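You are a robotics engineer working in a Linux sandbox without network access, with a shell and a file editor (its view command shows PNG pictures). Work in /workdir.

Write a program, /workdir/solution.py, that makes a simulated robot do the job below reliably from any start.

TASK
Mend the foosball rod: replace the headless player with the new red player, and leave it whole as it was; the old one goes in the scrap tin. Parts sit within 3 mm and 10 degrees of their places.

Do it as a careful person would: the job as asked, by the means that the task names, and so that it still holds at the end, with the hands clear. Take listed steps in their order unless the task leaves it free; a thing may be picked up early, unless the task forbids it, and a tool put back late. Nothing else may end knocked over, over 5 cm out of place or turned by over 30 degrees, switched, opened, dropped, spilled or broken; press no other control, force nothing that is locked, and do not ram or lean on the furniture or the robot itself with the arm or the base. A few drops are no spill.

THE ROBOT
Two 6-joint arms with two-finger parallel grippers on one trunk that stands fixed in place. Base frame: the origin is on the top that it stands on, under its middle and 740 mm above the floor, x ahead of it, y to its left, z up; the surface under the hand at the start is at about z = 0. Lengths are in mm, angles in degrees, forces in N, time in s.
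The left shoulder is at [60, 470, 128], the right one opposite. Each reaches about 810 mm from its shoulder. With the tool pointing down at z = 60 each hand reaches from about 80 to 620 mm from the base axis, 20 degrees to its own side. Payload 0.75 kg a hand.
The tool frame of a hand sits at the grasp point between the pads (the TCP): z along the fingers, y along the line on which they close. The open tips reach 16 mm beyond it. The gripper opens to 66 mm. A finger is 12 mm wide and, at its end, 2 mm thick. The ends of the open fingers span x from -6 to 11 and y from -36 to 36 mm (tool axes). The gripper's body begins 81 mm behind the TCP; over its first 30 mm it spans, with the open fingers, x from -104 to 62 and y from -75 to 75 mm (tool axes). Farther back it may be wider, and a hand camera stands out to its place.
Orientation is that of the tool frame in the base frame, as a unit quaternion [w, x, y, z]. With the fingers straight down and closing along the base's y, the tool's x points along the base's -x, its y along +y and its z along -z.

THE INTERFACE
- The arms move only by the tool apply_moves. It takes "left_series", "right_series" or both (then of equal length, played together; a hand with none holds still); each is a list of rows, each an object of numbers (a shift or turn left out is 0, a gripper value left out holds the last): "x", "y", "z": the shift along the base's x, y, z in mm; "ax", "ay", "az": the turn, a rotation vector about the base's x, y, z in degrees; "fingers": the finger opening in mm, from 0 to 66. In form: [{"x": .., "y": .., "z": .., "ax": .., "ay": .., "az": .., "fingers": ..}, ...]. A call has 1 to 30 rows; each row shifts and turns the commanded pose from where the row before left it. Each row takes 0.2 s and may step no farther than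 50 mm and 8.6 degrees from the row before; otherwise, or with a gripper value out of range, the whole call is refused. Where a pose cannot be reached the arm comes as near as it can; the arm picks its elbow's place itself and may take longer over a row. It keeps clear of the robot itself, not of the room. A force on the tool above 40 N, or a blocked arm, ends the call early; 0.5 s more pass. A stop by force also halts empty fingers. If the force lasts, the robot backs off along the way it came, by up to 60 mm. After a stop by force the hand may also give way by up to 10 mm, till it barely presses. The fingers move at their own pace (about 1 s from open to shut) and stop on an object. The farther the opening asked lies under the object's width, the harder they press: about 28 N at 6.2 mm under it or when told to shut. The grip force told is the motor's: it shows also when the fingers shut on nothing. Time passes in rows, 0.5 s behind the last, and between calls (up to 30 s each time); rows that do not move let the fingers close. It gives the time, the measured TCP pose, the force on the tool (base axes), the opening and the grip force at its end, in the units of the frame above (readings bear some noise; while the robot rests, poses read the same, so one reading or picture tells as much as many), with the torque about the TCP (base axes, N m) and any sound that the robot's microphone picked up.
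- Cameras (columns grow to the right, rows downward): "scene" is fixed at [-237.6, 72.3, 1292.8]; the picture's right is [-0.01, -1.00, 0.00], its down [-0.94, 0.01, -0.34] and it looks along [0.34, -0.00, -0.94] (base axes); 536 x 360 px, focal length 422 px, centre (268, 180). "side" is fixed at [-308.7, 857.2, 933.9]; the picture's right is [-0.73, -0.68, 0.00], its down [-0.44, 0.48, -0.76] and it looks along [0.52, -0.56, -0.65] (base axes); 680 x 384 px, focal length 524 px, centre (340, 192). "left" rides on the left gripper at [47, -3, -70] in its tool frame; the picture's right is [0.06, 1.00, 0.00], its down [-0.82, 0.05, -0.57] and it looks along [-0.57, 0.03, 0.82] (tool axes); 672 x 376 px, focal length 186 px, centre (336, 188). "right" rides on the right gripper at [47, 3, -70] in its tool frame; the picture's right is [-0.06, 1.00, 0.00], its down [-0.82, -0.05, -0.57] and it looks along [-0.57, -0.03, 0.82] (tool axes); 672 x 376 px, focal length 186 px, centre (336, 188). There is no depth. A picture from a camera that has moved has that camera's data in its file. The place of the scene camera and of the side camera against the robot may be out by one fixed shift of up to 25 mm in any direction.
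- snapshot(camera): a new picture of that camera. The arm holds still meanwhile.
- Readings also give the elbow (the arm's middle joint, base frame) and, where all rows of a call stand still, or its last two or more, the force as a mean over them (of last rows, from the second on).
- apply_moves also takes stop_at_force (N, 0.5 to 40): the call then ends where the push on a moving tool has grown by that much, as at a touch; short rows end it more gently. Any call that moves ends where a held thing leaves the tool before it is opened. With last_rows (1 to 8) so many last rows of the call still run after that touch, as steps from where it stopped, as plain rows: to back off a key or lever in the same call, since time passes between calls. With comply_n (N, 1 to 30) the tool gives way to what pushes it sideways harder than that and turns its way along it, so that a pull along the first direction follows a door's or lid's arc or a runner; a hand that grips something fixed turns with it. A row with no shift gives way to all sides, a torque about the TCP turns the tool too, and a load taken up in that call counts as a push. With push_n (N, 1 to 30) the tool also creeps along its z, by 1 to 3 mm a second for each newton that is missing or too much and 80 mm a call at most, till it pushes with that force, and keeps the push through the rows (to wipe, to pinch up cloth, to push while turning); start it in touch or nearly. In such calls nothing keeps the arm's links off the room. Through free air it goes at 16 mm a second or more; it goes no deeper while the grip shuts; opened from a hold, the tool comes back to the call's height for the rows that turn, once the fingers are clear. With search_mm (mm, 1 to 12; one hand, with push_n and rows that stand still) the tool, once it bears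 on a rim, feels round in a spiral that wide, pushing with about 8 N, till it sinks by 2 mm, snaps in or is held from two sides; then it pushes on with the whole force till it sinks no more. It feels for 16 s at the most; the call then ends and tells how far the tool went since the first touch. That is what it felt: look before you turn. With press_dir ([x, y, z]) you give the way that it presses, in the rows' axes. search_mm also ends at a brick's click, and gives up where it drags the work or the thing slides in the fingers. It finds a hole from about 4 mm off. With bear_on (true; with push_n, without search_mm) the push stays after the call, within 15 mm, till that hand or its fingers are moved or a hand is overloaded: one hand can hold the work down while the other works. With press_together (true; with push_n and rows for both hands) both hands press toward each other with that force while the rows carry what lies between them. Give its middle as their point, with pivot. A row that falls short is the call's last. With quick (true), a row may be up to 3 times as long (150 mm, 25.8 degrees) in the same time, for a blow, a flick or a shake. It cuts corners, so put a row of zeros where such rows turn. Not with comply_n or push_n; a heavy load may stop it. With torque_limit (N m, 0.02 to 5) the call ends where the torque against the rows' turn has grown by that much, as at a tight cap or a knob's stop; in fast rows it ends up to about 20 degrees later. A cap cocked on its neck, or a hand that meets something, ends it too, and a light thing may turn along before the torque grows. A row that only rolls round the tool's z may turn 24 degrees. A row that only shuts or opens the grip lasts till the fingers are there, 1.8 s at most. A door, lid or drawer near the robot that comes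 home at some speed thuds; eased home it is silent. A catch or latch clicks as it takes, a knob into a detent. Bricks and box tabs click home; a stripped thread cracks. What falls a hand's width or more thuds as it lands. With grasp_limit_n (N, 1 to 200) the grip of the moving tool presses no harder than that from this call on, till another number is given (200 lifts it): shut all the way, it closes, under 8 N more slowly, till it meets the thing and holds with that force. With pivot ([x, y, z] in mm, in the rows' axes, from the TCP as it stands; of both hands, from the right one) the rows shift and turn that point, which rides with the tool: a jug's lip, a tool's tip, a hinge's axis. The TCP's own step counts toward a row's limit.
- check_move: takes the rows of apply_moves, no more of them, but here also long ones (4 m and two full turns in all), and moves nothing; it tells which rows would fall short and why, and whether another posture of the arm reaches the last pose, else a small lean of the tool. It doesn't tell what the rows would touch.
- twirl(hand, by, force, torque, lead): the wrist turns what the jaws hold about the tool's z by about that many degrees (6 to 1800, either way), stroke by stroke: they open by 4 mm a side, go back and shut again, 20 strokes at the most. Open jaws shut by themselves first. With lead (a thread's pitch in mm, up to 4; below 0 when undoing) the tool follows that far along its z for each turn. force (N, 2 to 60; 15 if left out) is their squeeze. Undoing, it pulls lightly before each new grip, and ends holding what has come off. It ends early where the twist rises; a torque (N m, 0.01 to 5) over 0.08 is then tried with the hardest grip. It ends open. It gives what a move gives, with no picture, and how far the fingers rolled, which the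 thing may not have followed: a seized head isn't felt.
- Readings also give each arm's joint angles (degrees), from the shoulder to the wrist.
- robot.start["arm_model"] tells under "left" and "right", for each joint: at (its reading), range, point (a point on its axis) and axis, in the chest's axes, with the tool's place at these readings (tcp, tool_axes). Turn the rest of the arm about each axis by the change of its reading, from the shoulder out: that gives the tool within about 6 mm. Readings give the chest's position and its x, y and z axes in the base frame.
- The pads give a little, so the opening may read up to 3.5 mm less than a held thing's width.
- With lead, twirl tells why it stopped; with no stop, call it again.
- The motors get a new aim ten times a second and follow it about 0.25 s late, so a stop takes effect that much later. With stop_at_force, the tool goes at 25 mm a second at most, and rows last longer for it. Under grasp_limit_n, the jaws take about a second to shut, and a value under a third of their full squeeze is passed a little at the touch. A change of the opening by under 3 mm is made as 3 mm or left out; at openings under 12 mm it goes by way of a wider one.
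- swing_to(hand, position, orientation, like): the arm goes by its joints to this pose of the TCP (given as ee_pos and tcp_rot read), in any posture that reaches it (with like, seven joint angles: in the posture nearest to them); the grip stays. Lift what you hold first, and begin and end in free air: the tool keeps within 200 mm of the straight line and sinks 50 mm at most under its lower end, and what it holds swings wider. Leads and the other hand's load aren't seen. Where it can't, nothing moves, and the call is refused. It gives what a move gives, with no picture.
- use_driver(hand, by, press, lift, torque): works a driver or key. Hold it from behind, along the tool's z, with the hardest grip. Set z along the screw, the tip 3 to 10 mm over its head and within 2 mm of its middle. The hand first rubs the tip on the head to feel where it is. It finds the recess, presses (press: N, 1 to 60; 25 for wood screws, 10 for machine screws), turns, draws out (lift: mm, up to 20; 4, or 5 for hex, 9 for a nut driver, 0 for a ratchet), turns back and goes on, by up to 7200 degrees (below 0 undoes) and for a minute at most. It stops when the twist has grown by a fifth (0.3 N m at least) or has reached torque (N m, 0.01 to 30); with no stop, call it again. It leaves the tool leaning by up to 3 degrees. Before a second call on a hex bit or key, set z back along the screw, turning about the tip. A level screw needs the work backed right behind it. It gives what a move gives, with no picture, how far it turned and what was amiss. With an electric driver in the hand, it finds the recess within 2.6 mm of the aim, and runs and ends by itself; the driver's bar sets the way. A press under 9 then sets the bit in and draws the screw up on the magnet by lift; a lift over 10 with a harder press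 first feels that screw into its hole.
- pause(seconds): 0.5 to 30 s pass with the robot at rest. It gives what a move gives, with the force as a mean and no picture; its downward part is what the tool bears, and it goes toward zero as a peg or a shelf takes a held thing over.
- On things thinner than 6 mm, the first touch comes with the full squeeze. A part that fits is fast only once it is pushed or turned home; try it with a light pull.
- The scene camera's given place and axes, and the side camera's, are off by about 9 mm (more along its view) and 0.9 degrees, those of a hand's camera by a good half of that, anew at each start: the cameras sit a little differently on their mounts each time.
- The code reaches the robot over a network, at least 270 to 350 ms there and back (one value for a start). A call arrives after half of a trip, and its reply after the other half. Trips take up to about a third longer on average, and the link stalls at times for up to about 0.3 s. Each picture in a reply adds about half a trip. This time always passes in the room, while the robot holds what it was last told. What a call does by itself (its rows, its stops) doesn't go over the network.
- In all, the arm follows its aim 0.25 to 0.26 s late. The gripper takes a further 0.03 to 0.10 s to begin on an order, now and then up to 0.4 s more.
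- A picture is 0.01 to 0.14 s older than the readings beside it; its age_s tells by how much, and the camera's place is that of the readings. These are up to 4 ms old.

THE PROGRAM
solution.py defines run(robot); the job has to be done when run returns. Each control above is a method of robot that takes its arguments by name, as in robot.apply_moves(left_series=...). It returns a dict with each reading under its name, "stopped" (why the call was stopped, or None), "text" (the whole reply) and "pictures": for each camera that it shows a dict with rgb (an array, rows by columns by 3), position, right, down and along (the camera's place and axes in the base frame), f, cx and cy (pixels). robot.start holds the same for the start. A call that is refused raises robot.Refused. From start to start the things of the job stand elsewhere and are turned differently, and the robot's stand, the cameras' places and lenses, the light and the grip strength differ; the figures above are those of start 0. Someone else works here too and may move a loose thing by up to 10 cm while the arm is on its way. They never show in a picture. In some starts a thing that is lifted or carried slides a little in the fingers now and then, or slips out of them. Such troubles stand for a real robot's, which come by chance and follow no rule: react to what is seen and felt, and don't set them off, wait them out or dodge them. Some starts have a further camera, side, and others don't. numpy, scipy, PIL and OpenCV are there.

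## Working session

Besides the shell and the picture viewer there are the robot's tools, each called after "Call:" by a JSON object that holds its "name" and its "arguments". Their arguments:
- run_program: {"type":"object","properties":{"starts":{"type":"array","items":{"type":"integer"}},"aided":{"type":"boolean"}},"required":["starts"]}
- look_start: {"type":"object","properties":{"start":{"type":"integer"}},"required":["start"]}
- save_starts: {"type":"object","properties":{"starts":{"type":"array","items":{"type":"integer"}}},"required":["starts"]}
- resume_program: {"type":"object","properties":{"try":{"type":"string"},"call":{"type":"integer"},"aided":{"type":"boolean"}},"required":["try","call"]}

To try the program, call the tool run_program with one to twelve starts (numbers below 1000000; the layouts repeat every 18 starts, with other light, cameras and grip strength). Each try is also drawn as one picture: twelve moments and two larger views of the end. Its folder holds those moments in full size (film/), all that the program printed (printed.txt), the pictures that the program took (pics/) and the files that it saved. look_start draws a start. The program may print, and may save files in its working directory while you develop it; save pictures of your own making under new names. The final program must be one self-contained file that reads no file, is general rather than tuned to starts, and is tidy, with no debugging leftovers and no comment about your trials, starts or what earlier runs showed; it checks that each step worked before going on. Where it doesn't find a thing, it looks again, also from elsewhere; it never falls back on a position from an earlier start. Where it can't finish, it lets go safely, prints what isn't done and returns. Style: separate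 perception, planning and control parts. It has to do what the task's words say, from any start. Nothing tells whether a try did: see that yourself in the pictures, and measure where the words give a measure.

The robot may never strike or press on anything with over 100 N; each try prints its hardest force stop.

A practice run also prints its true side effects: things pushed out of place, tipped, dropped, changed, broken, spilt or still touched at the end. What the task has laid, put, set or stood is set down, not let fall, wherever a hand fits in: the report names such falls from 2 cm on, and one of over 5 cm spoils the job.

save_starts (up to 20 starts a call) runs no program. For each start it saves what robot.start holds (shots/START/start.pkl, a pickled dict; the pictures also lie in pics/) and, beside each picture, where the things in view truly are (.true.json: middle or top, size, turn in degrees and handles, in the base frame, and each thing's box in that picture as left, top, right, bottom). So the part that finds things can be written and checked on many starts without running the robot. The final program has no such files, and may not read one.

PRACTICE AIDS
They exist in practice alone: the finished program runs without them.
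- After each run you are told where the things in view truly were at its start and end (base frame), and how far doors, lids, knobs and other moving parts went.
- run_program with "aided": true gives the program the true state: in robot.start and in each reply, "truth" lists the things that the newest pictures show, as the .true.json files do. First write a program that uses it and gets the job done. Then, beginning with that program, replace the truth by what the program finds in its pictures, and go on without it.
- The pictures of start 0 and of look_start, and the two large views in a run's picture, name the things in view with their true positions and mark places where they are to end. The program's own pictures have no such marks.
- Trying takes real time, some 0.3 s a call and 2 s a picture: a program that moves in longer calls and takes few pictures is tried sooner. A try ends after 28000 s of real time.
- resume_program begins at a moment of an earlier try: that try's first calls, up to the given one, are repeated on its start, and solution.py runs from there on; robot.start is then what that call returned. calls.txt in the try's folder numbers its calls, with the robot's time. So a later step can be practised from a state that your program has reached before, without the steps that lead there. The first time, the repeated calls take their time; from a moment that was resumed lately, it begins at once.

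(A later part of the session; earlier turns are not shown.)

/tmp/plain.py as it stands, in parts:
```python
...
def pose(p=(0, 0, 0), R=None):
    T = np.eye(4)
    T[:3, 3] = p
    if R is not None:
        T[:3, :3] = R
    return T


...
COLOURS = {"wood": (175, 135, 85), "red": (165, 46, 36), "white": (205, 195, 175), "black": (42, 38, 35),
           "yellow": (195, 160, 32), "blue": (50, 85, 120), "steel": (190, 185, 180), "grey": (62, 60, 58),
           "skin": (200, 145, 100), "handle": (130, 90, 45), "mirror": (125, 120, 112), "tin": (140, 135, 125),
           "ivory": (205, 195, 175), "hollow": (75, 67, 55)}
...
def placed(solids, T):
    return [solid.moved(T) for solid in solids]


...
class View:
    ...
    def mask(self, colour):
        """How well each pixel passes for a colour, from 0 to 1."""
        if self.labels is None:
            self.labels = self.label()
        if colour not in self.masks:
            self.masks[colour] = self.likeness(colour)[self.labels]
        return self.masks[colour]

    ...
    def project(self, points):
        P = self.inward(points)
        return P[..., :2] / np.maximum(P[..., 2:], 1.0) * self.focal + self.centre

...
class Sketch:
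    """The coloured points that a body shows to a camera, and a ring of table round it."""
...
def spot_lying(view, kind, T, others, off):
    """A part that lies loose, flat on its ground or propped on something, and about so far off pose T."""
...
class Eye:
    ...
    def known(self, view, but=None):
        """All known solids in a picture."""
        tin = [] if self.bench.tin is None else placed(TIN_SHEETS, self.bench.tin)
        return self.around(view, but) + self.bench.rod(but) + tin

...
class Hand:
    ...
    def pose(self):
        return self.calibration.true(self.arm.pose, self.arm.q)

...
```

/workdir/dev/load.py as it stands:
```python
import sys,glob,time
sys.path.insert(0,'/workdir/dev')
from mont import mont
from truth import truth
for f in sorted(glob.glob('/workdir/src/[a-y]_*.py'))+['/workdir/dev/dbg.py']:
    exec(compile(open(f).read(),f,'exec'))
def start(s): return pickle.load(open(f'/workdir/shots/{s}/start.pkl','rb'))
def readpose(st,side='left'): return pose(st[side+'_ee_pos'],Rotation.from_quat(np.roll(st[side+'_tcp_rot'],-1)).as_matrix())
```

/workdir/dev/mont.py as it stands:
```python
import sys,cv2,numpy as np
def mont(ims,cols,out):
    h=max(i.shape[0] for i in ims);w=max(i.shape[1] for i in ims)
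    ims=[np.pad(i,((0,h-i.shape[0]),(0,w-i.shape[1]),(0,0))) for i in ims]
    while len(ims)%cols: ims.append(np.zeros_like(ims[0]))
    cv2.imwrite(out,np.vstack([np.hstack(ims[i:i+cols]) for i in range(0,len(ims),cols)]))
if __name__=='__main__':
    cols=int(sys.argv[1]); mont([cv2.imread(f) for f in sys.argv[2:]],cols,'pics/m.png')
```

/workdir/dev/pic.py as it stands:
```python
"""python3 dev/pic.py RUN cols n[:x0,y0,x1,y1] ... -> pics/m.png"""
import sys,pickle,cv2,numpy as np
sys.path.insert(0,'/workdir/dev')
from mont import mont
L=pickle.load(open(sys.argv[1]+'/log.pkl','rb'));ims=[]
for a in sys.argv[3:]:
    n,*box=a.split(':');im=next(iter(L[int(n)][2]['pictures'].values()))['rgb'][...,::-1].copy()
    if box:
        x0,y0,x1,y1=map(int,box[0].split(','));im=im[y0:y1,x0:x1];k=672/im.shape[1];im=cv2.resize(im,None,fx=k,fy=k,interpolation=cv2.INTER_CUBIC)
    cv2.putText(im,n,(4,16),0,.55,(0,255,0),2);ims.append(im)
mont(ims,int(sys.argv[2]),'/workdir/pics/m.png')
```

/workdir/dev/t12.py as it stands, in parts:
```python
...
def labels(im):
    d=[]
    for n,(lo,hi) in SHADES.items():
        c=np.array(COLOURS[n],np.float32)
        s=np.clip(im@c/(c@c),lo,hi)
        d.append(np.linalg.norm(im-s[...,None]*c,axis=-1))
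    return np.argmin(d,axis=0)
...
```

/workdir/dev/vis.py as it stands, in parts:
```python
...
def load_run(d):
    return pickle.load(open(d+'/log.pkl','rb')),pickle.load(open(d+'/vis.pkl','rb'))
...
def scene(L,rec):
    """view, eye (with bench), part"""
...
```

```bash
cd /workdir; cat src/b_shapes.py
```

```text
# ======================================================================
# Shapes
# ======================================================================

COLOURS = {"wood": (175, 135, 85), "red": (165, 46, 36), "white": (205, 195, 175), "black": (42, 38, 35),
           "yellow": (195, 160, 32), "blue": (50, 85, 120), "steel": (190, 185, 180), "grey": (62, 60, 58),
           "skin": (200, 145, 100), "handle": (130, 90, 45), "mirror": (125, 120, 112), "tin": (140, 135, 125),
           "ivory": (205, 195, 175), "hollow": (75, 67, 55)}


class Solid:
    """A convex piece of one colour. A rough one only hides what lies behind it."""

    def __init__(self, points, colour, rough=False, planes=None):
        self.points, self.colour, self.rough = np.asarray(points, float), colour, rough
        if planes is None:
            planes = np.unique(ConvexHull(self.points).equations.round(5), axis=0)
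        self.planes = planes
        self.middle = self.points.mean(axis=0)
        self.radius = np.linalg.norm(self.points - self.middle, axis=1).max()

    def moved(self, T):
        normals = self.planes[:, :3] @ T[:3, :3].T
        planes = np.c_[normals, self.planes[:, 3] - normals @ T[:3, 3]]
        return Solid(apply(T, self.points), self.colour, self.rough, planes)

    def skin(self, spacing):
        """Points on and just under the surface."""
        low, high = self.points.min(axis=0), self.points.max(axis=0)
        grid = lattice(*(np.linspace(a, b, int((b - a) / spacing) + 2) for a, b in zip(low, high)))
        outside = (grid @ self.planes[:, :3].T + self.planes[:, 3]).max(axis=1)
        return grid[(outside < 1.5) & (outside > -spacing / 2)]


def lattice(*axes):
    return np.stack(np.meshgrid(*axes, indexing="ij"), axis=-1).reshape(-1, len(axes)).astype(float)


def placed(solids, T):
    return [solid.moved(T) for solid in solids]


def skin(solids, spacing=8.0):
    return np.vstack([solid.skin(spacing) for solid in solids])


def block(low, high, colour, rounding=0.0, rough=False):
    low, high = np.array(low, float), np.array(high, float)
    signs = lattice((-1, 1), (-1, 1), (-1, 1))
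    ways = (signs[1:] + 1) / 2
    ways /= np.linalg.norm(ways, axis=1, keepdims=True)
    corner = (high - low) / 2 - rounding + rounding * ways
    return Solid(np.unique(((low + high) / 2 + signs[:, None] * corner).reshape(-1, 3), axis=0), colour, rough)


def turned(profile, colour, at=(0, 0, 0), sides=24, rough=False):
    """A solid of revolution about z, from (radius, z) pairs."""
    a = np.arange(sides) * 2 * np.pi / sides
    rings = [np.c_[r * np.cos(a), r * np.sin(a), np.full(sides, z)] for r, z in profile]
    return Solid(np.vstack(rings) + at, colour, rough)


def dome(middle, radius, start, colour):
    """The part of a ball that lies beyond latitude start, its pole towards x."""
    angles = np.radians(np.linspace(start, 90, 7))
    ball = turned(zip(radius * np.cos(angles), radius * np.sin(angles)), colour, sides=16)
    return ball.moved(pose(middle, rot([0, 90, 0])))


TIP = 16.0  # how far the fingers reach beyond the tool's point
PINCH = 12.0  # where along them they bear on a part
WEDGE = np.array([(4.95, 0, TIP), (4.95, 1.5, TIP), (-4.95, 0, TIP), (-4.95, 1.5, TIP), (13.2, 19.6, -25),
                  (-26.8, 6.06, -45), (14, 6.06, -45), (-8, 19.6, -25), (0, 30, -45)])
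KNUCKLE = np.array([(11, 14, -10), (14, 50, -22), (22, 50, -40), (22, 6, -35), (-26, 5.5, -42), (-17, 50, -30),
                    (-10, 14, -10), (-35, 7, -70), (-25, 60, -70), (25, 60, -60), (25, 7, -60)])
FINGERS = {side: [Solid(WEDGE * [1, side, 1], "black"), Solid(KNUCKLE * [1, side, 1], "black", rough=True)]
           for side in (-1, 1)}


def fingers_at(gap):
    return [solid.moved(pose([0, side * gap / 2, 0])) for side in (-1, 1) for solid in FINGERS[side]]


HEAD = np.array([22.8, 0, 14])
FOOT = (-52.0, 13.5)  # its place along x, and its width


def figure(head):
    """A player: its bore is the z axis, its underside z = 0, its head towards x."""
    solids = [block((-14, -9.3, 0), (10.8, 9.3, 28), "red", 1),
              block((-28, -7.4, 4), (-12, 7.4, 24), "white", 2.5),
              block((-49, -4.85, 8.55), (-26, 4.85, 19.45), "red", 2),
              block((-57, -6.75, 0.2), (-47.3, 6.75, 27.8), "black", 1.5)]
    if head:
        solids += [dome(HEAD, 9.1, -90, "skin"), dome(HEAD, 9.4, 19.7, "black")]
    return solids


def barrel(radius, height, chamfer, colour):
    profile = [(radius - chamfer, 0), (radius, chamfer), (radius, height - chamfer), (radius - chamfer, height)]
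    return turned(profile, colour)


def discs(radius, heights, colour, proud=0.1, rough=False):
    """Round patches on the ends of a part, such as the mouths of its bore."""
    return [turned([(radius, z - proud), (radius, z + proud)], colour, rough=rough) for z in heights]


class Kind:
    """One sort of part. The first solid is its body, with the bore along z.

    pinch is the height on it at which it is gripped, and topples are the
    turns that take it from upright to the other ways in which it can lie.
    """

    def __init__(self, solids, pinch, topples, soft=False):
        self.solids, self.pinch, self.soft, self.colour = solids, pinch, soft, solids[0].colour
        length, self.width, self.height = np.ptp(solids[0].points, axis=0)
        self.round, self.reversible = length < self.width + 1, len(topples) == 1
        self.skin = skin(solids)
        self.corners = np.vstack([solid.points for solid in solids])
        self.box = np.array([self.corners.min(axis=0), self.corners.max(axis=0)])
        self.middle = np.array([0, 0, self.height / 2])
        self.rests = [rot(turn) for turn in [(0, 0, 0), *topples]]

    def pinched(self, gap, across):
        """Its solids between fingers that have closed to this gap, along its direction across."""
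        if not self.soft:
            return self.solids
        squash = np.eye(3) - max(0.0, 1 - (gap + 0.6) / self.width) * np.outer(across, across)
        return [Solid(solid.points @ squash, solid.colour, solid.rough) for solid in self.solids]

    def resting(self, spot, R):
        """Its pose when it is turned by R and touches the level of spot, its middle over that."""
        T = pose(spot - R @ self.middle, R)
        return raised(T, spot[2] - apply(T, self.corners)[:, 2].min())

    def ups(self, R, near):
        """With its axes at R, the directions that point up in the ways that it can rest; upright comes first."""
        bore = R[:, 2]
        side = near - (near @ bore) * bore
        return [bore, *([side / max(norm(side), 1e-9)] if self.round else [R[:, 1], -R[:, 1]]), -bore]

    def settled(self, spot, R):
        """The pose in which it comes to rest on spot when it is let go with its axes at R."""
        up = max(self.ups(R, UP), key=lambda direction: direction[2])
        return self.resting(spot, rot(turn_between(up, UP)) @ R)


PLAYER = Kind(figure(True), 17.0, [(90, 0, 0)])
HEADLESS = Kind(figure(False), 16.0, [(90, 0, 0)])
SPACER = Kind([barrel(9, 26, 0.6, "ivory"), *discs(8.3, (0, 26), "white", 0.05), *discs(6.0, (0, 26), "hollow")],
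              12.0, [(0, 90, 0)])
BUFFER = Kind([barrel(12.5, 14, 2.1, "black"), *discs(6.2, (0, 14), "black", rough=True)], 8.5, [(0, 90, 0)], soft=True)
CAP = Kind([turned([(10.35, 0), (10.35, 18.6), (7.6, 22)], "yellow"), *discs(5.7, [0], "hollow")],
           10.0, [(0, 90, 0), (0, 130, 0), (0, 180, 0)])

# The rod's axis is z, the table is z = 0 and the players' heads point towards x.
ROD_TOP = 240.5
PLATE = np.array([59.6, 44.5, 7.35])
VICE = [block(PLATE * [-1, -1, 0], PLATE, "grey"),
        *(turned([(6.1, 0), (3.7, 2)], "steel", (x, y, 7.35), 12) for x in (-47.2, 47.2) for y in (-32, 32)),
        *(block((x - 9.3, -21.7, 7.35), (x + 9.3, 21.7, 39.6), "blue", 2) for x in (-20.3, 20.3)),
        turned([(14, 7), (14, 55), (10, 62)], "handle", rough=True),
        block((-4, -4, 62), (4, 4, ROD_TOP), "mirror", rough=True)]
STACK = [("lower buffer", BUFFER, 62.0), ("lowest player", PLAYER, 76.0), ("lower spacer", SPACER, 104.0),
         ("headless player", HEADLESS, 130.0), ("upper spacer", SPACER, 158.0), ("top player", PLAYER, 184.0),
         ("upper buffer", BUFFER, 212.0), ("end cap", CAP, 227.0)]
VICE_SKIN = skin(VICE)
WHOLE_ROD = VICE + [solid for _, kind, seat in STACK for solid in placed(kind.solids, pose(seat * UP))]

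TIN = np.array([75.0, 55.0, 28.0])  # its upper corner
TIN_FLOOR = 4.0
TIN_CORNER = TIN[:2] - 6 + [(6, 0), (4.2, 4.2), (0, 6)]
TIN_OUTLINE = (lattice((-1, 1), (-1, 1))[:, None] * TIN_CORNER).reshape(-1, 2)
TIN_OUTSIDE = [Solid([(x, y, z) for x, y in TIN_OUTLINE for z in (TIN[2] - 0.2, TIN[2])], "tin"),
               Solid([(x, y, z) for x, y in TIN_OUTLINE for z in (0, TIN[2] - 0.3)], "mirror", rough=True)]
TIN_SHEETS = [block(low, high, "tin", rough=True).moved(pose(R=spin(yaw))) for yaw in (0, 180) for low, high in (
    ((72, -55, 0), TIN), ((-75, 52, 0), TIN), ((0, -55, 0), (75, 55, TIN_FLOOR - 1)))]
TIN_RIM = lattice(np.linspace(-75, 75, 19), np.linspace(-55, 55, 15), (12, 28))
TIN_RIM = TIN_RIM[(np.abs(TIN_RIM[:, :2]) == TIN[:2]).any(axis=1)]

# The robot's mast and the bases of its arms, with a margin.
TRUNK = [turned([(radius, 0), (radius, height)], "tin", (x, y, 0), 12, rough=True) for x, y, radius, height in (
    (0, 0, 62, 100), (0, 0, 35, 400), (60, 470, 105, 22), (60, 470, 62, 150), (60, -470, 105, 22), (60, -470, 62, 150))]
```

```bash
cd /workdir; cat dev/ov.py; cat dev/t39.py; cat dev/vis.py; cat dev/sub.py; cat dev/extra.py; cat dev/build.sh; grep -nE "====|!" runs/027_start1006/trace.txt | tail -40
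```

```text
"""python3 dev/ov.py cols RUN:n[:box]... overlays of the recorded 'after' pose -> pics/m.png"""
exec(open('/workdir/dev/vis.py').read())
ims=[];cache={}
for a in sys.argv[2:]:
    d,n=a.split(':'); d=glob.glob('/workdir/runs/'+d)[0]
    L,V=cache.setdefault(d,None) or load_run(d); cache[d]=(L,V)
    rec=[r for r in V if r['n']==int(n) and r['name']][-1]; v,e,p=scene(L,rec)
    c=v.project(apply(rec['after'],p.kind.middle)); r=max(28,int(v.focal*(32 if p.kind.round else 70)/v.inward(apply(rec['after'],p.kind.middle))[2]))
    box=np.clip(np.r_[c-r,c+r],0,[672,376]*2).astype(int)
    raw=draw(v,[VICE[-1]],box=box,size=300,k=150/r); im=draw(v,placed(p.kind.solids,rec['after']),e.known(v,p),box=box,k=150/r)
    cv2.putText(im,a[-8:],(4,16),0,.55,(0,255,0),2); ims+=[raw,im]
mont(ims,int(sys.argv[1]),'/workdir/pics/m.png')
exec(open('/workdir/dev/vis.py').read())
_sl=spot_lying; H=[]
def spot_lying(*a):
    s=_sl(*a); H.append(s); return s
ims=[]
for a in sys.argv[1:]:
    d,ns=a.split(':'); L,V=load_run(glob.glob('runs/'+d)[0])
    for rec in V:
        if rec['what']=='see_anywhere' and str(rec['n']) in ns.split(','):
            v,e,p=scene(L,rec); H.clear(); S=spot_parts(v,p.kind,e.known(v,p),e.bench.ground)
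            print(d,rec['n'],p.name)
            for s in H:
                if s.merit>0.55: print('   ','*' if s in S else ' ',apply(s.pose,p.kind.middle),'bore',s.pose[:3,2],'yaw %.0f q%.2f sc%.2f body%.2f m%.2f'%(heading(s.pose[:3,0]),s.quality,s.score,s.body,s.merit))
exec(open('/workdir/dev/load.py').read())
KINDS={n:k for n,k,_ in STACK}; KINDS['new player']=PLAYER
def load_run(d):
    return pickle.load(open(d+'/log.pkl','rb')),pickle.load(open(d+'/vis.pkl','rb'))
class _Arm: pass
def scene(L,rec):
    """view, eye (with bench), part"""
    side=rec.get('side','left')
    v=View(L[rec['n']][2]['pictures'][side]); v.pose=rec['cam']; v.hand=rec['hand']; v.anchored=rec['anchored']
    v.fingers=placed(fingers_at(rec['gap']),v.hand)
    b=Bench(rec['stand']); b.tin=rec['tin']; part=None
    for p,(n,pl,T) in zip([*b.stack,b.new],rec['parts']):
        p.place={'table':'loose','tin':'loose'}.get(pl,pl); p.pose=T
        if n==rec['name']: part=p; p.in_hand=rec['in_hand']
    e=Eye.__new__(Eye); e.bench=b; e.arm=_Arm(); e.arm.gap=rec['gap']
    return v,e,part
def sub(path, old, new):
    s = open('/workdir/src/' + path).read()
    assert s.count(old) == 1, (path, old, s.count(old))
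    open('/workdir/src/' + path, "w").write(s.replace(old, new))
_DR = {}
_job_init = Job.__init__
def _job_init2(s, robot):
    rng = np.random.default_rng(int(robot.start["pictures"]["left"]["rgb"].sum()) + 1)
    _DR.update(rng=rng, n=0, at=set(rng.choice(13, 3, replace=False).tolist()))
    _job_init(s, robot)
Job.__init__ = _job_init2
_travel = Hand.travel
def _travel2(s, goal, fingers=None):
    if s.bench.held():
        if _DR["n"] in _DR["at"]:
            _DR["now"] = s.bench.held().name
        _DR["n"] += 1
    try:
        return _travel(s, goal, fingers)
    finally:
        _DR.pop("now", None)
Hand.travel = _travel2
_send = Arm.send
def _send2(s, aims, fingers=None, rest=0, **options):
    if "now" in _DR and len(aims) > 3:
        name, k = _DR.pop("now"), int(_DR["rng"].integers(1, len(aims) - 2))
        _send(s, aims[:k])
        _send(s, aims[k:k + 2], fingers=s.gap + 10, rest=1)
        _send(s, [], fingers=0, rest=3)
        print("DROP", name, s.pose[:3, 3].round())
        _trace("==== DROP", name, s.pose[:3, 3])
        s.friction = Friction()
        raise Setback("DROPPED")
    return _send(s, aims, fingers, rest, **options)
Arm.send = _send2
#!/bin/bash
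cd /workdir
cat src/[a-g]_*.py > /tmp/plain.py
if [ "$1" = plain ]; then cp /tmp/plain.py solution.py; else cat /tmp/plain.py dev/wrap.py > solution.py; fi
python3 -c "import ast;ast.parse(open('/workdir/solution.py').read())" && wc -l solution.py
402:[269  721.2 c  270] find> ==== left new player None [248.6  41.9  -0.2] yaw 78.2 tilt 0.0
407:[271  726.9 c  277] examine> ==== left new player loose [248.5  41.6  -0.4] yaw 78.4 tilt 0.0
416:[275  739.2 c  296] take> ==== left new player loose [248.7  41.6  -0.8] yaw 78.3 tilt 0.0 grip [251.6  41.   27.9] y78 l0 r14 gap 48
419:[277  762.4 c  297] take! Setback it is not where it was
420:[277  762.4 c  297] recover> ==== left
422:[279  765.7 c  297] find> ==== left new player None [248.7  41.6  -0.8] yaw 78.3 tilt 0.0
427:[281  771.4 c  303] examine> ==== left new player loose [248.7  41.7  -0.3] yaw 78.4 tilt 0.0
436:[285  782.9 c  322] take> ==== left new player loose [248.7  41.4  -0.6] yaw 78.4 tilt 0.0 grip [251.6  40.8  28. ] y78 l0 r14 gap 48
439:[287  805.5 c  322] take! Setback it is not where it was
440:[287  805.5 c  322] recover> ==== left
442:[289  808.8 c  322] find> ==== left new player None [248.7  41.4  -0.6] yaw 78.4 tilt 0.0
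447:[291  814.5 c  328] examine> ==== left new player loose [248.4  41.3  -0.4] yaw 78.5 tilt 0.0
456:[295  826.4 c  348] take> ==== left new player loose [249.4  40.9  -1. ] yaw 78.2 tilt 0.0 grip [252.3  40.3  27.6] y78 l0 r14 gap 48
459:[297  849.7 c  348] take! Setback it is not where it was
460:[297  849.7 c  348] recover> ==== left
462:[299  853.0 c  348] find> ==== left new player None [249.4  40.9  -1. ] yaw 78.2 tilt 0.0
467:[301  858.8 c  356] examine> ==== left new player loose [248.6  41.7  -0.5] yaw 78.4 tilt 0.0
476:[305  871.7 c  374] take> ==== left new player loose [249.2  41.1  -1.1] yaw 78.2 tilt 0.0 grip [252.1  40.5  27.6] y78 l-0 r14 gap 48
479:[307  894.0 c  375] take! Setback it is not where it was
480:[307  894.0 c  375] recover> ==== left
482:[309  897.5 c  375] find> ==== left new player None [249.2  41.1  -1.1] yaw 78.2 tilt 0.0
487:[311  903.2 c  381] examine> ==== left new player loose [248.7  41.9  -0.3] yaw 78.4 tilt 0.0
496:[315  915.3 c  398] take> ==== left new player loose [249.3  41.1  -0.8] yaw 78.2 tilt 0.0 grip [252.1  40.5  27.9] y78 l0 r14 gap 48
499:[317  935.9 c  399] take! Setback it is not where it was
500:[317  935.9 c  399] recover> ==== left
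502:[319  939.3 c  399] find> ==== left new player None [249.3  41.1  -0.8] yaw 78.2 tilt 0.0
507:[321  945.1 c  406] examine> ==== left new player loose [248.8  41.8  -0.5] yaw 78.4 tilt 0.0
516:[325  957.7 c  427] take> ==== left new player loose [248.9  41.8  -0.2] yaw 78.1 tilt 0.0 grip [251.8  41.2  28.5] y78 l0 r14 gap 48
519:[327  982.5 c  427] take! Setback it is not where it was
520:[327  982.5 c  427] recover> ==== left
522:[329  985.8 c  427] find> ==== left new player None [248.9  41.8  -0.2] yaw 78.1 tilt 0.0
527:[331  991.5 c  434] examine> ==== left new player loose [248.6  41.8  -0.4] yaw 78.3 tilt 0.0
536:[335 1004.0 c  450] take> ==== left new player loose [249.3  40.9  -0.6] yaw 78.2 tilt 0.0 grip [252.2  40.3  28.1] y78 l0 r14 gap 48
539:[337 1023.0 c  450] take! Setback it is not where it was
540:[337 1023.0 c  450] recover> ==== left
542:[339 1026.5 c  450] find> ==== left new player None [249.3  40.9  -0.6] yaw 78.2 tilt 0.0
547:[341 1032.0 c  457] examine> ==== left new player loose [248.7  41.8  -0.2] yaw 78.4 tilt 0.0
556:[345 1044.4 c  476] take> ==== left new player loose [249.2  40.9  -0.5] yaw 78.2 tilt 0.0 grip [252.   40.3  28.1] y78 l0 r14 gap 48
559:[347 1066.9 c  476] take! Setback it is not where it was
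560:[347 1066.9 c  476] recover> ==== left
```

```bash
cd /workdir; cat src/e_plan.py
```

```text
# ======================================================================
# Planning
# ======================================================================

PALM = np.array([[(-21, -76, -111), (21, 76, -77)], [(21, -25, -100), (62, 25, -74)],
                 [(-40, -27, -145), (20, 27, -92)], [(-106, -30, -148), (-52, 30, -103)],
                 [(-36, -36, -236), (36, 36, -138)]], float)
PALM_CORNERS = np.vstack([lattice(*box.T) for box in PALM])
HOVER = 55.0  # from how high over its place the hand comes down to the table
SPARE = 22.0  # how much wider than a part the fingers open, where there is room


def hand_boxes(gap):
    """The hand as boxes in the tool's frame, each a low and a high corner."""
    finger = [(6, 5, 2, TIP), (11, 11, -14, 2), (19, 21, -36, -14), (26, 29, -81, -36)]
    return np.vstack([PALM, [np.sort([(-x, side * gap / 2, low), (x, side * (gap / 2 + y), high)], axis=0)
                             for x, y, low, high in finger for side in (-1, 1)]])


def lowest_finger(T, gap):
    return min(apply(T, (WEDGE + [0, gap / 2, 0]) * [1, side, 1])[:, 2].min() for side in (-1, 1))


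def from_boxes(points, boxes):
    out = np.abs(points[:, None] - boxes.mean(axis=1)) - (boxes[:, 1] - boxes[:, 0]) / 2
    return np.linalg.norm(np.maximum(out, 0), axis=2).min(axis=1)


def from_segment(points, a, b):
    along = np.clip((points - a) @ (b - a) / ((b - a) @ (b - a)), 0, 1)
    return np.linalg.norm(points - a - along[:, None] * (b - a), axis=1)


class Space:
    """Tells how much room the arm has among the things, at one opening and with one load."""

    def __init__(self, kin, obstacles, gap, held=None):
        self.kin, self.obstacles, self.boxes, self.held = kin, obstacles, hand_boxes(gap), held
        x, y, _ = kin.shoulder
        plate = [(x + 85 * np.cos(a), y + 85 * np.sin(a), 0, 18) for a in np.arange(24) * np.pi / 12]
        column = [(x, y, z, 52) for z in range(20, 140, 25)]
        mast = [(0, 0, z, 52 if z < 110 else 26) for z in range(20, 620, 25)]
        self.own = np.array(plate + column + mast, float)
        self.barred = np.array([x, y, 20])  # the robot keeps its hand 124 mm from here

    def room(self, T, q):
        shoulder, elbow, wrist = self.kin.chain(q)[2][[1, 2, 4]]
        links = min(from_segment(self.obstacles, *link).min() for link in ((shoulder, elbow), (elbow, wrist))) - 42
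        near = self.obstacles[np.linalg.norm(self.obstacles - apply(T, -100 * UP), axis=1) < 215]
        balls = np.vstack([np.c_[near, np.ones(len(near))], self.own,
                           np.c_[np.linspace(shoulder, elbow, 8), np.full(8, 28.0)]])
        points = apply(inv(T), balls[:, :3])
        distance = from_boxes(points, self.boxes)
        if self.held is not None:
            load = from_boxes(apply(inv(self.held.in_hand), points), self.held.kind.box[None])
            distance = np.minimum(distance, load)
        allowed = 3 * (from_boxes(apply(inv(T), self.barred[None]), self.boxes)[0] - 124)
        return min(links, allowed, (distance - balls[:, 3]).min(), apply(T, PALM_CORNERS)[:, 2].min(), 60.0)

    def room_at(self, T):
        q = self.kin.solve(T)
        return -1.0 if q is None else self.room(T, q)

    def room_down_to(self, T):
        """The least room on the way along the fingers down to pose T."""
        least = 60.0
        for share in (0, 1, 0.3, 0.6):
            least = min(least, self.room_at(backed(T, share * HOVER)))
            if least <= 0:
                break
        return least

    def route(self, start, q_start, goal):
        """Joint angles, the last for pose goal, between which the arm can sweep freely."""
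        q_goal = self.kin.solve(goal)
        if q_goal is None or self.room(goal, q_goal) <= 0:
            raise NoWay("a pose is out of the arm's reach")
        ends = [(start[:3, 3], self.room(start, q_start)), (goal[:3, 3], self.room(goal, q_goal))]
        lower = min(start[2, 3], goal[2, 3])
        floor = max(lower - 50, min(lower, 85) - 3)

        def free(a, b, slope):
            for q in np.linspace(a, b, int(self.way(a, b) / 14) + 2):
                T = self.kin.forward(q)
                need = min(28, *(room - 2 + slope * norm(T[:3, 3] - end) for end, room in ends))
                if T[2, 3] < floor or self.room(T, q) < need:
                    return False
            return True

        if free(q_start, q_goal, 0.25):
            return [q_goal]
        nodes = np.array([q_start, q_goal])
        for spread, slope in ((110, 0.25), (220, 0.25), (160, 0.1), (300, 0.03)):
            nodes = np.array([*nodes, *self.stopovers(q_start, q_goal, spread)])
            chain = self.shortest(nodes, partial(free, slope=slope))
            if chain:
                return list(nodes[chain[1:]])
        raise NoWay("there is no free way for the arm")

    def shortest(self, nodes, free):
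        """The shortest chain of free sweeps from the first of these postures to the second, or None."""
        cost, checked = self.way(nodes[:, None], nodes) + 40, set()
        for _ in range(4 * len(nodes)):
            before = dijkstra(cost, indices=1, return_predecessors=True)[1]
            if before[0] < 0:
                break
            chain = [0]
            while chain[-1] != 1:
                chain.append(before[chain[-1]])
            for i, j in zip(chain, chain[1:]):
                if (i, j) not in checked and not free(nodes[i], nodes[j]):
                    cost[i, j] = cost[j, i] = np.inf
                    break
                checked.add((i, j))
            else:
                return chain
        return None

    @staticmethod
    def way(a, b):
        """About how far the hand moves between two sets of joint angles."""
        return np.linalg.norm((a - b) * [7, 7, 6, 3, 3, 2], axis=-1)

    def stopovers(self, q_start, q_goal, spread):
        """Roomy postures above, beside and between the two ends of a way."""
        poses = [at_height(self.kin.forward(q), z) for q in (q_start, q_goal) for z in RANDOM.uniform(100, 330, 5)]
        for share in np.clip(RANDOM.uniform(-0.6, 1.6, 70), 0, 1):
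            T = self.kin.forward(q_start + share * (q_goal - q_start))
            rise = (345 - T[2, 3]) * RANDOM.uniform() ** (spread / 110)
            straighten = turn_between(T[:3, 2], -UP) * RANDOM.uniform()
            poses.append(stepped(T, np.r_[RANDOM.uniform(-spread, spread, 2), rise, straighten]))
        postures = [(T, self.kin.solve(T)) for T in poses]
        return [q for T, q in postures if q is not None and self.room(T, q) > 22]


class Grip:
    """A way to take a part at a point, across its direction across. The closing fingers turn it by misfit."""

    def __init__(self, part, point, axes, width, across=None, spare=SPARE):
        across = axes[:, 1] if across is None else across * np.sign(across @ axes[:, 1])
        self.misfit = norm(turn_between(across, axes[:, 1]))
        self.width, self.gap = width, width + spare + self.misfit / 2
        self.pose = pose(point, axes) @ pose(-PINCH * UP)
        self.on_part, self.across = inv(part.pose) @ self.pose, part.pose[:3, :3].T @ across

    def closed(self, H):
        """The pose H of the part in the hand, once the fingers have centred and straightened it."""
        pinch = apply(H @ self.on_part, PINCH * UP)
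        turn = rot(turn_between(H[:3, :3] @ self.across, [0, 1, 0]))
        return pose(pinch * [1, 0, 1], turn) @ pose(-pinch) @ H


def slant(kind, bore):
    """The angle by which a hand has to lean for a part to stand upright, if its bore lies so in the tool's frame."""
    angle = norm(turn_between(bore, -UP))
    return min(angle, 180 - angle) if kind.reversible else angle


class Planner:
    """Chooses grips, places and lookouts for one arm."""

    def __init__(self, kin, bench):
        self.kin, self.bench = kin, bench

    def space(self, gap, but=None):
        return Space(self.kin, self.bench.obstacles(but), gap, None if but else self.bench.held())

    def outward(self, spot):
        return heading(spot - self.kin.shoulder)

    def distance(self, spot):
        return apart(spot, self.kin.shoulder)

    def facing(self):
        """The hand's yaw for work on the rod."""
        yaw = heading(self.bench.stand[:3, 0])
        return yaw if abs(wrap(yaw - self.outward(self.bench.stand[:3, 3]))) < 90 else wrap(yaw + 180)

    def over_rod(self, T):
        """Pose T, raised so far that the palm stays over the end of the rod."""
        end = apply(self.bench.stand, lattice((-4, 4), (-4, 4), (ROD_TOP - 20, ROD_TOP)))
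        while from_boxes(apply(inv(T), end), PALM).min() < 2:
            T = raised(T, 0.5)
        return T

    def at_rod(self, part, z):
        """The pose of the hand that holds a part on the rod's axis at height z."""
        place, hand = raised(self.bench.stand, z), inv(part.in_hand)
        turn = self.facing() + 90 - heading((place @ hand)[:3, 1]) if part.kind.round else 0
        return place @ pose(R=spin(turn)) @ hand

    def twist(self, H):
        """How far the hand has to turn from facing the rod for a part that has pose H in it to sit as it did."""
        return abs(wrap(heading((self.bench.stand @ inv(H))[:3, 1]) - 90 - self.facing()))

    def suits_rod(self, kind, H):
        """Whether a part that has pose H in the hand can go on the rod without a new grip."""
        return slant(kind, H[:3, 2]) < 10 and (kind.round or self.twist(H) < 45 and abs(H[0, 3]) < 15)

    # ---- Taking

    def grip_options(self, part, spare):
        """All ways to take a loose part, with the fingers opened so much wider than it."""
        kind, middle, (length, side, bore) = part.kind, part.middle(), part.pose[:3, :3].T
        grip, point = partial(Grip, part, spare=spare), middle + (kind.pinch - kind.height / 2) * UP
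        leans, misfits = (0, 15, -15, 28, -28, 42, -38), ((0, 0), (20, 0), (-20, 0), (0, 14), (0, -14))
        holds = [(0, kind.width)] if kind.round else [(0, kind.width), FOOT]
        if abs(bore[2]) > 0.7 and kind.round:
            return [grip(point, tool_axes(self.facing() + turn, lean), kind.width)
                    for turn in range(0, 360, 30) for lean in leans]
        if abs(bore[2]) > 0.7:
            return [grip(point + x * length, tool_axes(heading(length) + turn + twist, lean, roll), width, side)
                    for x, width in holds for turn in (0, 180) for lean in leans for twist, roll in misfits]
        yaws = heading(bore) + np.array([90, -90])
        grips = [grip(middle + x * length, tool_axes(yaw + twist, lean, roll), kind.height, bore)
                 for x, _ in holds for yaw in yaws for lean in (0, 25, -25, 42) for twist, roll in misfits]
        if kind.round:
            grips += [grip(middle, tool_axes(yaw + 90 + twist, lean), kind.width, np.cross(bore, UP))
                      for yaw in yaws for lean in (45, 38, -38, -30, 20, -15, 0) for twist in (0, 20, -20)]
        if kind is PLAYER:
            head = apply(part.pose, HEAD)
            grips += [grip(head, tool_axes(yaw, 0, roll), 18.4, spare=10) for yaw in yaws for roll in (12, -12)]
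        return grips

    def awkwardness(self, part, grip):
        H = inv(grip.on_part)
        tilt = slant(part.kind, H[:3, 2]) if part.for_rod else norm(turn_between(grip.pose[:3, 2], -UP))
        yaw = wrap(heading(grip.pose[:3, 1]) - 90 - self.outward(part.middle()))
        regrasp = part.for_rod and not self.suits_rod(part.kind, grip.closed(H))
        twist = min(self.twist(H), 30) * (part.kind.round and part.pose[2, 2] > 0.7)
        by_foot = apply(grip.on_part, PINCH * UP)[0] < FOOT[0] / 2
        return 10 * regrasp + 12 * by_foot + tilt / 4 + abs(yaw) / 35 + grip.misfit / 2.5 + twist / 6

    def grips(self, part, limit=np.inf, spare=SPARE):
        """The grips for a part that have room and are less awkward than limit, the handiest first."""
        if part.place == "rod":
            grip = Grip(part, apply(part.pose, part.kind.pinch * UP), tool_axes(self.facing()), part.kind.width)
            grip.pose = self.over_rod(grip.pose)
            return [grip] if self.kin.solve(at_height(grip.pose, ROD_TOP + 50)) is not None else []
        options = [(self.awkwardness(part, grip), grip) for grip in self.grip_options(part, spare)]
        floor, ranked = part.heights()[0], []
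        for cost, grip in sorted(options, key=lambda option: option[0]):
            if cost < limit and lowest_finger(grip.pose, grip.gap) > floor + 1:
                room = self.space(grip.gap, but=part).room_down_to(grip.pose)
                if room > spare / 6:
                    ranked.append((cost + 2 * max(0.0, 14 - room), grip))
                    ranked.sort(key=lambda entry: entry[0])
                    limit = min(limit, ranked[0][0] + 4 + 3 * part.failed_grips)
        return [grip for cost, grip in ranked if cost < limit]

    # ---- Setting down

    def stances(self, part):
        """Leans of the hand at which a held part comes to rest when let go: upright first, if it is for the rod."""
        kind, R = part.kind, part.in_hand[:3, :3]
        turns = [turn_between(up, -UP) for up in kind.ups(R, -UP)]
        for turn in turns if part.for_rod else sorted(turns, key=norm):
            for shortfall in (0, 8, 15, 22, 28):
                lean = rot(turn * max(0.0, 1 - shortfall / max(norm(turn), 1e-9)))
                T = kind.resting(np.zeros(3), tool_axes(0) @ lean @ R) @ inv(part.in_hand)
                if T[2, 2] < -0.6 and lowest_finger(T, part.grip.gap) > 0.5 and apply(T, PALM_CORNERS)[:, 2].min() > 13:
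                    yield lean
                    break

    def spots(self, part, taker, near):
        """Bare spots on the table near the vice and near a point, handy for this arm and the taker, the best first."""
        bench, vice = self.bench, self.bench.stand[:3, 3]
        loose = [other.middle() for other in bench.parts("loose")]
        shunned = [(other, 105) for other in loose] + [(np.zeros(3), 200), (self.kin.shoulder, 200)]
        if taker is self:
            shunned.append(((vice + bench.tin[:3, 3]) / 2, 140))  # kept for handing over

        def cost(spot):
            crowding = sum(max(0.0, radius - apart(spot, other)) for other, radius in shunned) + max(0.0, -spot[0])
            stretch = max(abs(planner.distance(spot) - 360) for planner in (self, taker))
            way = (bench.from_rod(spot) + apart(spot, near)) / 2
            return way + stretch + 1.5 * crowding + 150 * (1 - bench.bare_share(spot, 110))

        spots = [vice + [x, y, 0] for x, y in lattice(*[range(-300, 301, 25)] * 2) if 100 < np.hypot(x, y) < 300]
        spots = [spot for spot in spots if bench.bare_share(spot, 35 if part.kind.round else 65) > 0.95
                 and max(self.distance(spot), taker.distance(spot)) < 570
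                 and all(apart(spot, other) > 60 for other in bench.taken + loose)]
        return sorted(spots, key=cost)[:40]

    def parkings(self, part, taker, near):
        """Poses at which to let a held part go on the table, such that the taker gets a good grip on it."""
        kind, space, spots, tried = part.kind, self.space(part.grip.gap), self.spots(part, taker, near), []
        turns = sorted(range(-150, 181, 30), key=abs)
        for lean in self.stances(part):
            for (least, limit), spot, turn in itertools.product(((24, 3), (12, 9), (8, np.inf)), spots, turns):
                R = tool_axes(self.facing() + turn) @ lean @ part.in_hand[:3, :3]
                T, lying = kind.resting(spot, R), part.for_rod and R[2, 2] < 0.7
                if (all(apart(spot, other) > 60 for other in tried)
                        and space.room_down_to(T @ inv(part.in_hand)) > least
                        and taker.grips(Part(part.name, kind, kind.settled(spot, R), "loose"), limit + 22 * lying)):
                    tried.append(spot)
                    yield T

    def scrapping(self, part):
        """The pose at which to let a held part go on the floor of the tin, or None if its grip leaves no room."""
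        kind, space, tin = part.kind, self.space(part.grip.gap), self.bench.tin
        lean, options = next(self.stances(part), np.eye(3)), []
        for turn, x in itertools.product(range(-90, 91, 15), (0, -15, 15)):
            R = tool_axes(self.outward(tin[:3, 3]) + turn) @ lean @ part.in_hand[:3, :3]
            T = kind.resting(apply(tin, [x, 0, TIN_FLOOR]) - R @ (kind.box.mean(axis=0) - kind.middle) * [1, 1, 0], R)
            options.append((min(space.room_down_to(T @ inv(part.in_hand)), 16) - abs(turn) / 45 - abs(x) / 10, T))
        merit, T = max(options, key=lambda option: option[0])
        return T if merit > 4 else None

    # ---- Looking

    def lookout(self, target, yaws, heights):
        """A pose from which the camera looks down on target, or None."""
        space, outward = self.space(66), self.outward(target)
        for back, yaw, z in itertools.product((30, 110, 200, 280), yaws, heights):
            for way in (yaw, yaw + np.clip(wrap(outward - yaw), -40, 40)):
                T = pose([*(target - spin(way) @ [back, 0, 0])[:2], z], tool_axes(yaw))
                if back < z + 100 and space.room_at(T) > 25:
                    return T
        return None

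    def lookouts(self, targets, heights, turns=(0,)):
        """Lookouts on these places, from each of these sides."""
        for target, turn in itertools.product(targets, turns):
            T = self.lookout(target, self.outward(target) + turn + np.array([0, 30, -30, 70, -70]), heights)
            if T is not None:
                yield T

    def all_over(self):
        """Places that cover the table within reach."""
        inward = -np.sign(self.kin.shoulder[1])
        fans = ((270, (100, 55, 10)), (480, (-15, 15, 45, 75, 100)))
        return [self.kin.shoulder + spin(inward * angle) @ [out, 0, 0] for out, angles in fans for angle in angles]
```

```bash
cd /workdir; export OMP_NUM_THREADS=1 OPENBLAS_NUM_THREADS=1; python3 dev/ov.py 4 027_start1006:276 027_start1006:286 2>&1 | tail -3; python3 dev/pic.py runs/027_start1006 1 276 && cp pics/m.png pics/m2.png;  python3 dev/ov.py 4 027_start1006:276 027_start1006:286 2>&1 | tail -3; sed -n 414,420p runs/027_start1006/trace.txt
```

```text
    rec=[r for r in V if r['n']==int(n) and r['name']][-1]; v,e,p=scene(L,rec)
        ~~~~~~~~~~~~~~~~~~~~~~~~~~~~~~~~~~~~~~~~~~~~~~^^^^
IndexError: list index out of range
    rec=[r for r in V if r['n']==int(n) and r['name']][-1]; v,e,p=scene(L,rec)
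        ~~~~~~~~~~~~~~~~~~~~~~~~~~~~~~~~~~~~~~~~~~~~~~^^^^
IndexError: list index out of range
[275  739.2 c  277] see_in_place< False [ 68.9 175.7   0.4] yaw -90.2 tilt 0.0 q 0.93 sc 0.67 body 0.67 shown 0.12
[275  739.2 c  296] see_anywhere< True [248.7  41.6  -0.8] yaw 78.3 tilt 0.0 q 0.28 sc 0.58 body 0.59 shown 1.00
[275  739.2 c  296] take> ==== left new player loose [248.7  41.6  -0.8] yaw 78.3 tilt 0.0 grip [251.6  41.   27.9] y78 l0 r14 gap 48
[276  762.4 c  297] travel< goal [262.   38.8  70.5] y78 l0 r14 miss [-1.9  0.6 -0.4] rot [ 0.4  0.  -0.1] F [-8.1 14.4 -0.9] gap 48.0
[277  762.4 c  297] see_in_place< False [248.7  41.6  -0.8] yaw 78.3 tilt 0.0 q 0.65 sc 0.74 body 0.76 shown 1.00
[277  762.4 c  297] take! Setback it is not where it was
[277  762.4 c  297] recover> ==== leftTraceback (most recent call last):
  File "/workdir/dev/pic.py", line 7, in <module>
    n,*box=a.split(':');im=next(iter(L[int(n)][2]['pictures'].values()))['rgb'][...,::-1].copy()
                           ~~~~^^^^^^^^^^^^^^^^^^^^^^^^^^^^^^^^^^^^^^^^^
StopIteration
```

```bash
cd /workdir; export OMP_NUM_THREADS=1 OPENBLAS_NUM_THREADS=1; python3 dev/ov.py 4 027_start1006:277 027_start1006:287 2>&1 | tail -3
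```

```text
(no output)
```

View /workdir/pics/m.png

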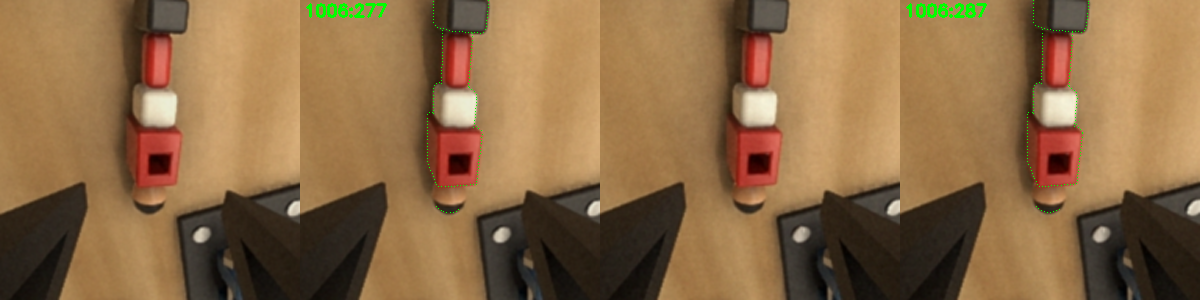

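```bash
cd /workdir; export OMP_NUM_THREADS=1 OPENBLAS_NUM_THREADS=1; cat > dev/t48.py <<'E'
exec(open('/workdir/dev/vis.py').read())
ims=[]
for a in sys.argv[1:]:
    d,n=a.split(':'); L,V=load_run(glob.glob('runs/'+d)[0])
    rec=[r for r in V if r['n']==int(n) and r['name']][-1]; v,e,p=scene(L,rec)
    s=spot_lying(v,p.kind,rec['after'],e.known(v,p),0)
    print(a,'q',s.quality,'score',s.score,'body',s.body,s.pose[:3,3])
    sk=Sketch(v,placed(p.kind.solids,s.pose),e.known(v,p))
    v.mask('wood')
    for (c,g),w in zip(sk.groups,sk.weights):
        px=v.project(g).round().astype(int); lab=v.labels[np.clip(px[:,1],0,375),np.clip(px[:,0],0,671)]
        print('  ',c,len(g),round(w,2),dict(zip(v.LABELS,np.round(np.bincount(lab,minlength=6)/len(g),2))))
    pal=np.uint8([COLOURS[k] for k in v.LABELS])
    ims+= [np.uint8(np.clip(v.image,0,255))[...,::-1].copy(), pal[v.labels][...,::-1].copy()]
mont(ims,2,'/workdir/pics/m.png')
E
python3 dev/t48.py 027_start1006:277
```

```text
027_start1006:277 q 0.6448383489441089 score 0.7382415261751689 body 0.7585977093384544 [248.81  41.81  -0.32]
   black 129 0.25 {'wood': np.float64(0.14), 'red': np.float64(0.0), 'white': np.float64(0.39), 'black': np.float64(0.47), 'yellow': np.float64(0.0), 'blue': np.float64(0.0)}
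   red 307 0.38 {'wood': np.float64(0.07), 'red': np.float64(0.92), 'white': np.float64(0.0), 'black': np.float64(0.01), 'yellow': np.float64(0.0), 'blue': np.float64(0.0)}
   skin 45 0.15 {'wood': np.float64(0.89), 'red': np.float64(0.0), 'white': np.float64(0.0), 'black': np.float64(0.09), 'yellow': np.float64(0.02), 'blue': np.float64(0.0)}
   white 110 0.23 {'wood': np.float64(0.21), 'red': np.float64(0.03), 'white': np.float64(0.76), 'black': np.float64(0.0), 'yellow': np.float64(0.0), 'blue': np.float64(0.0)}
```

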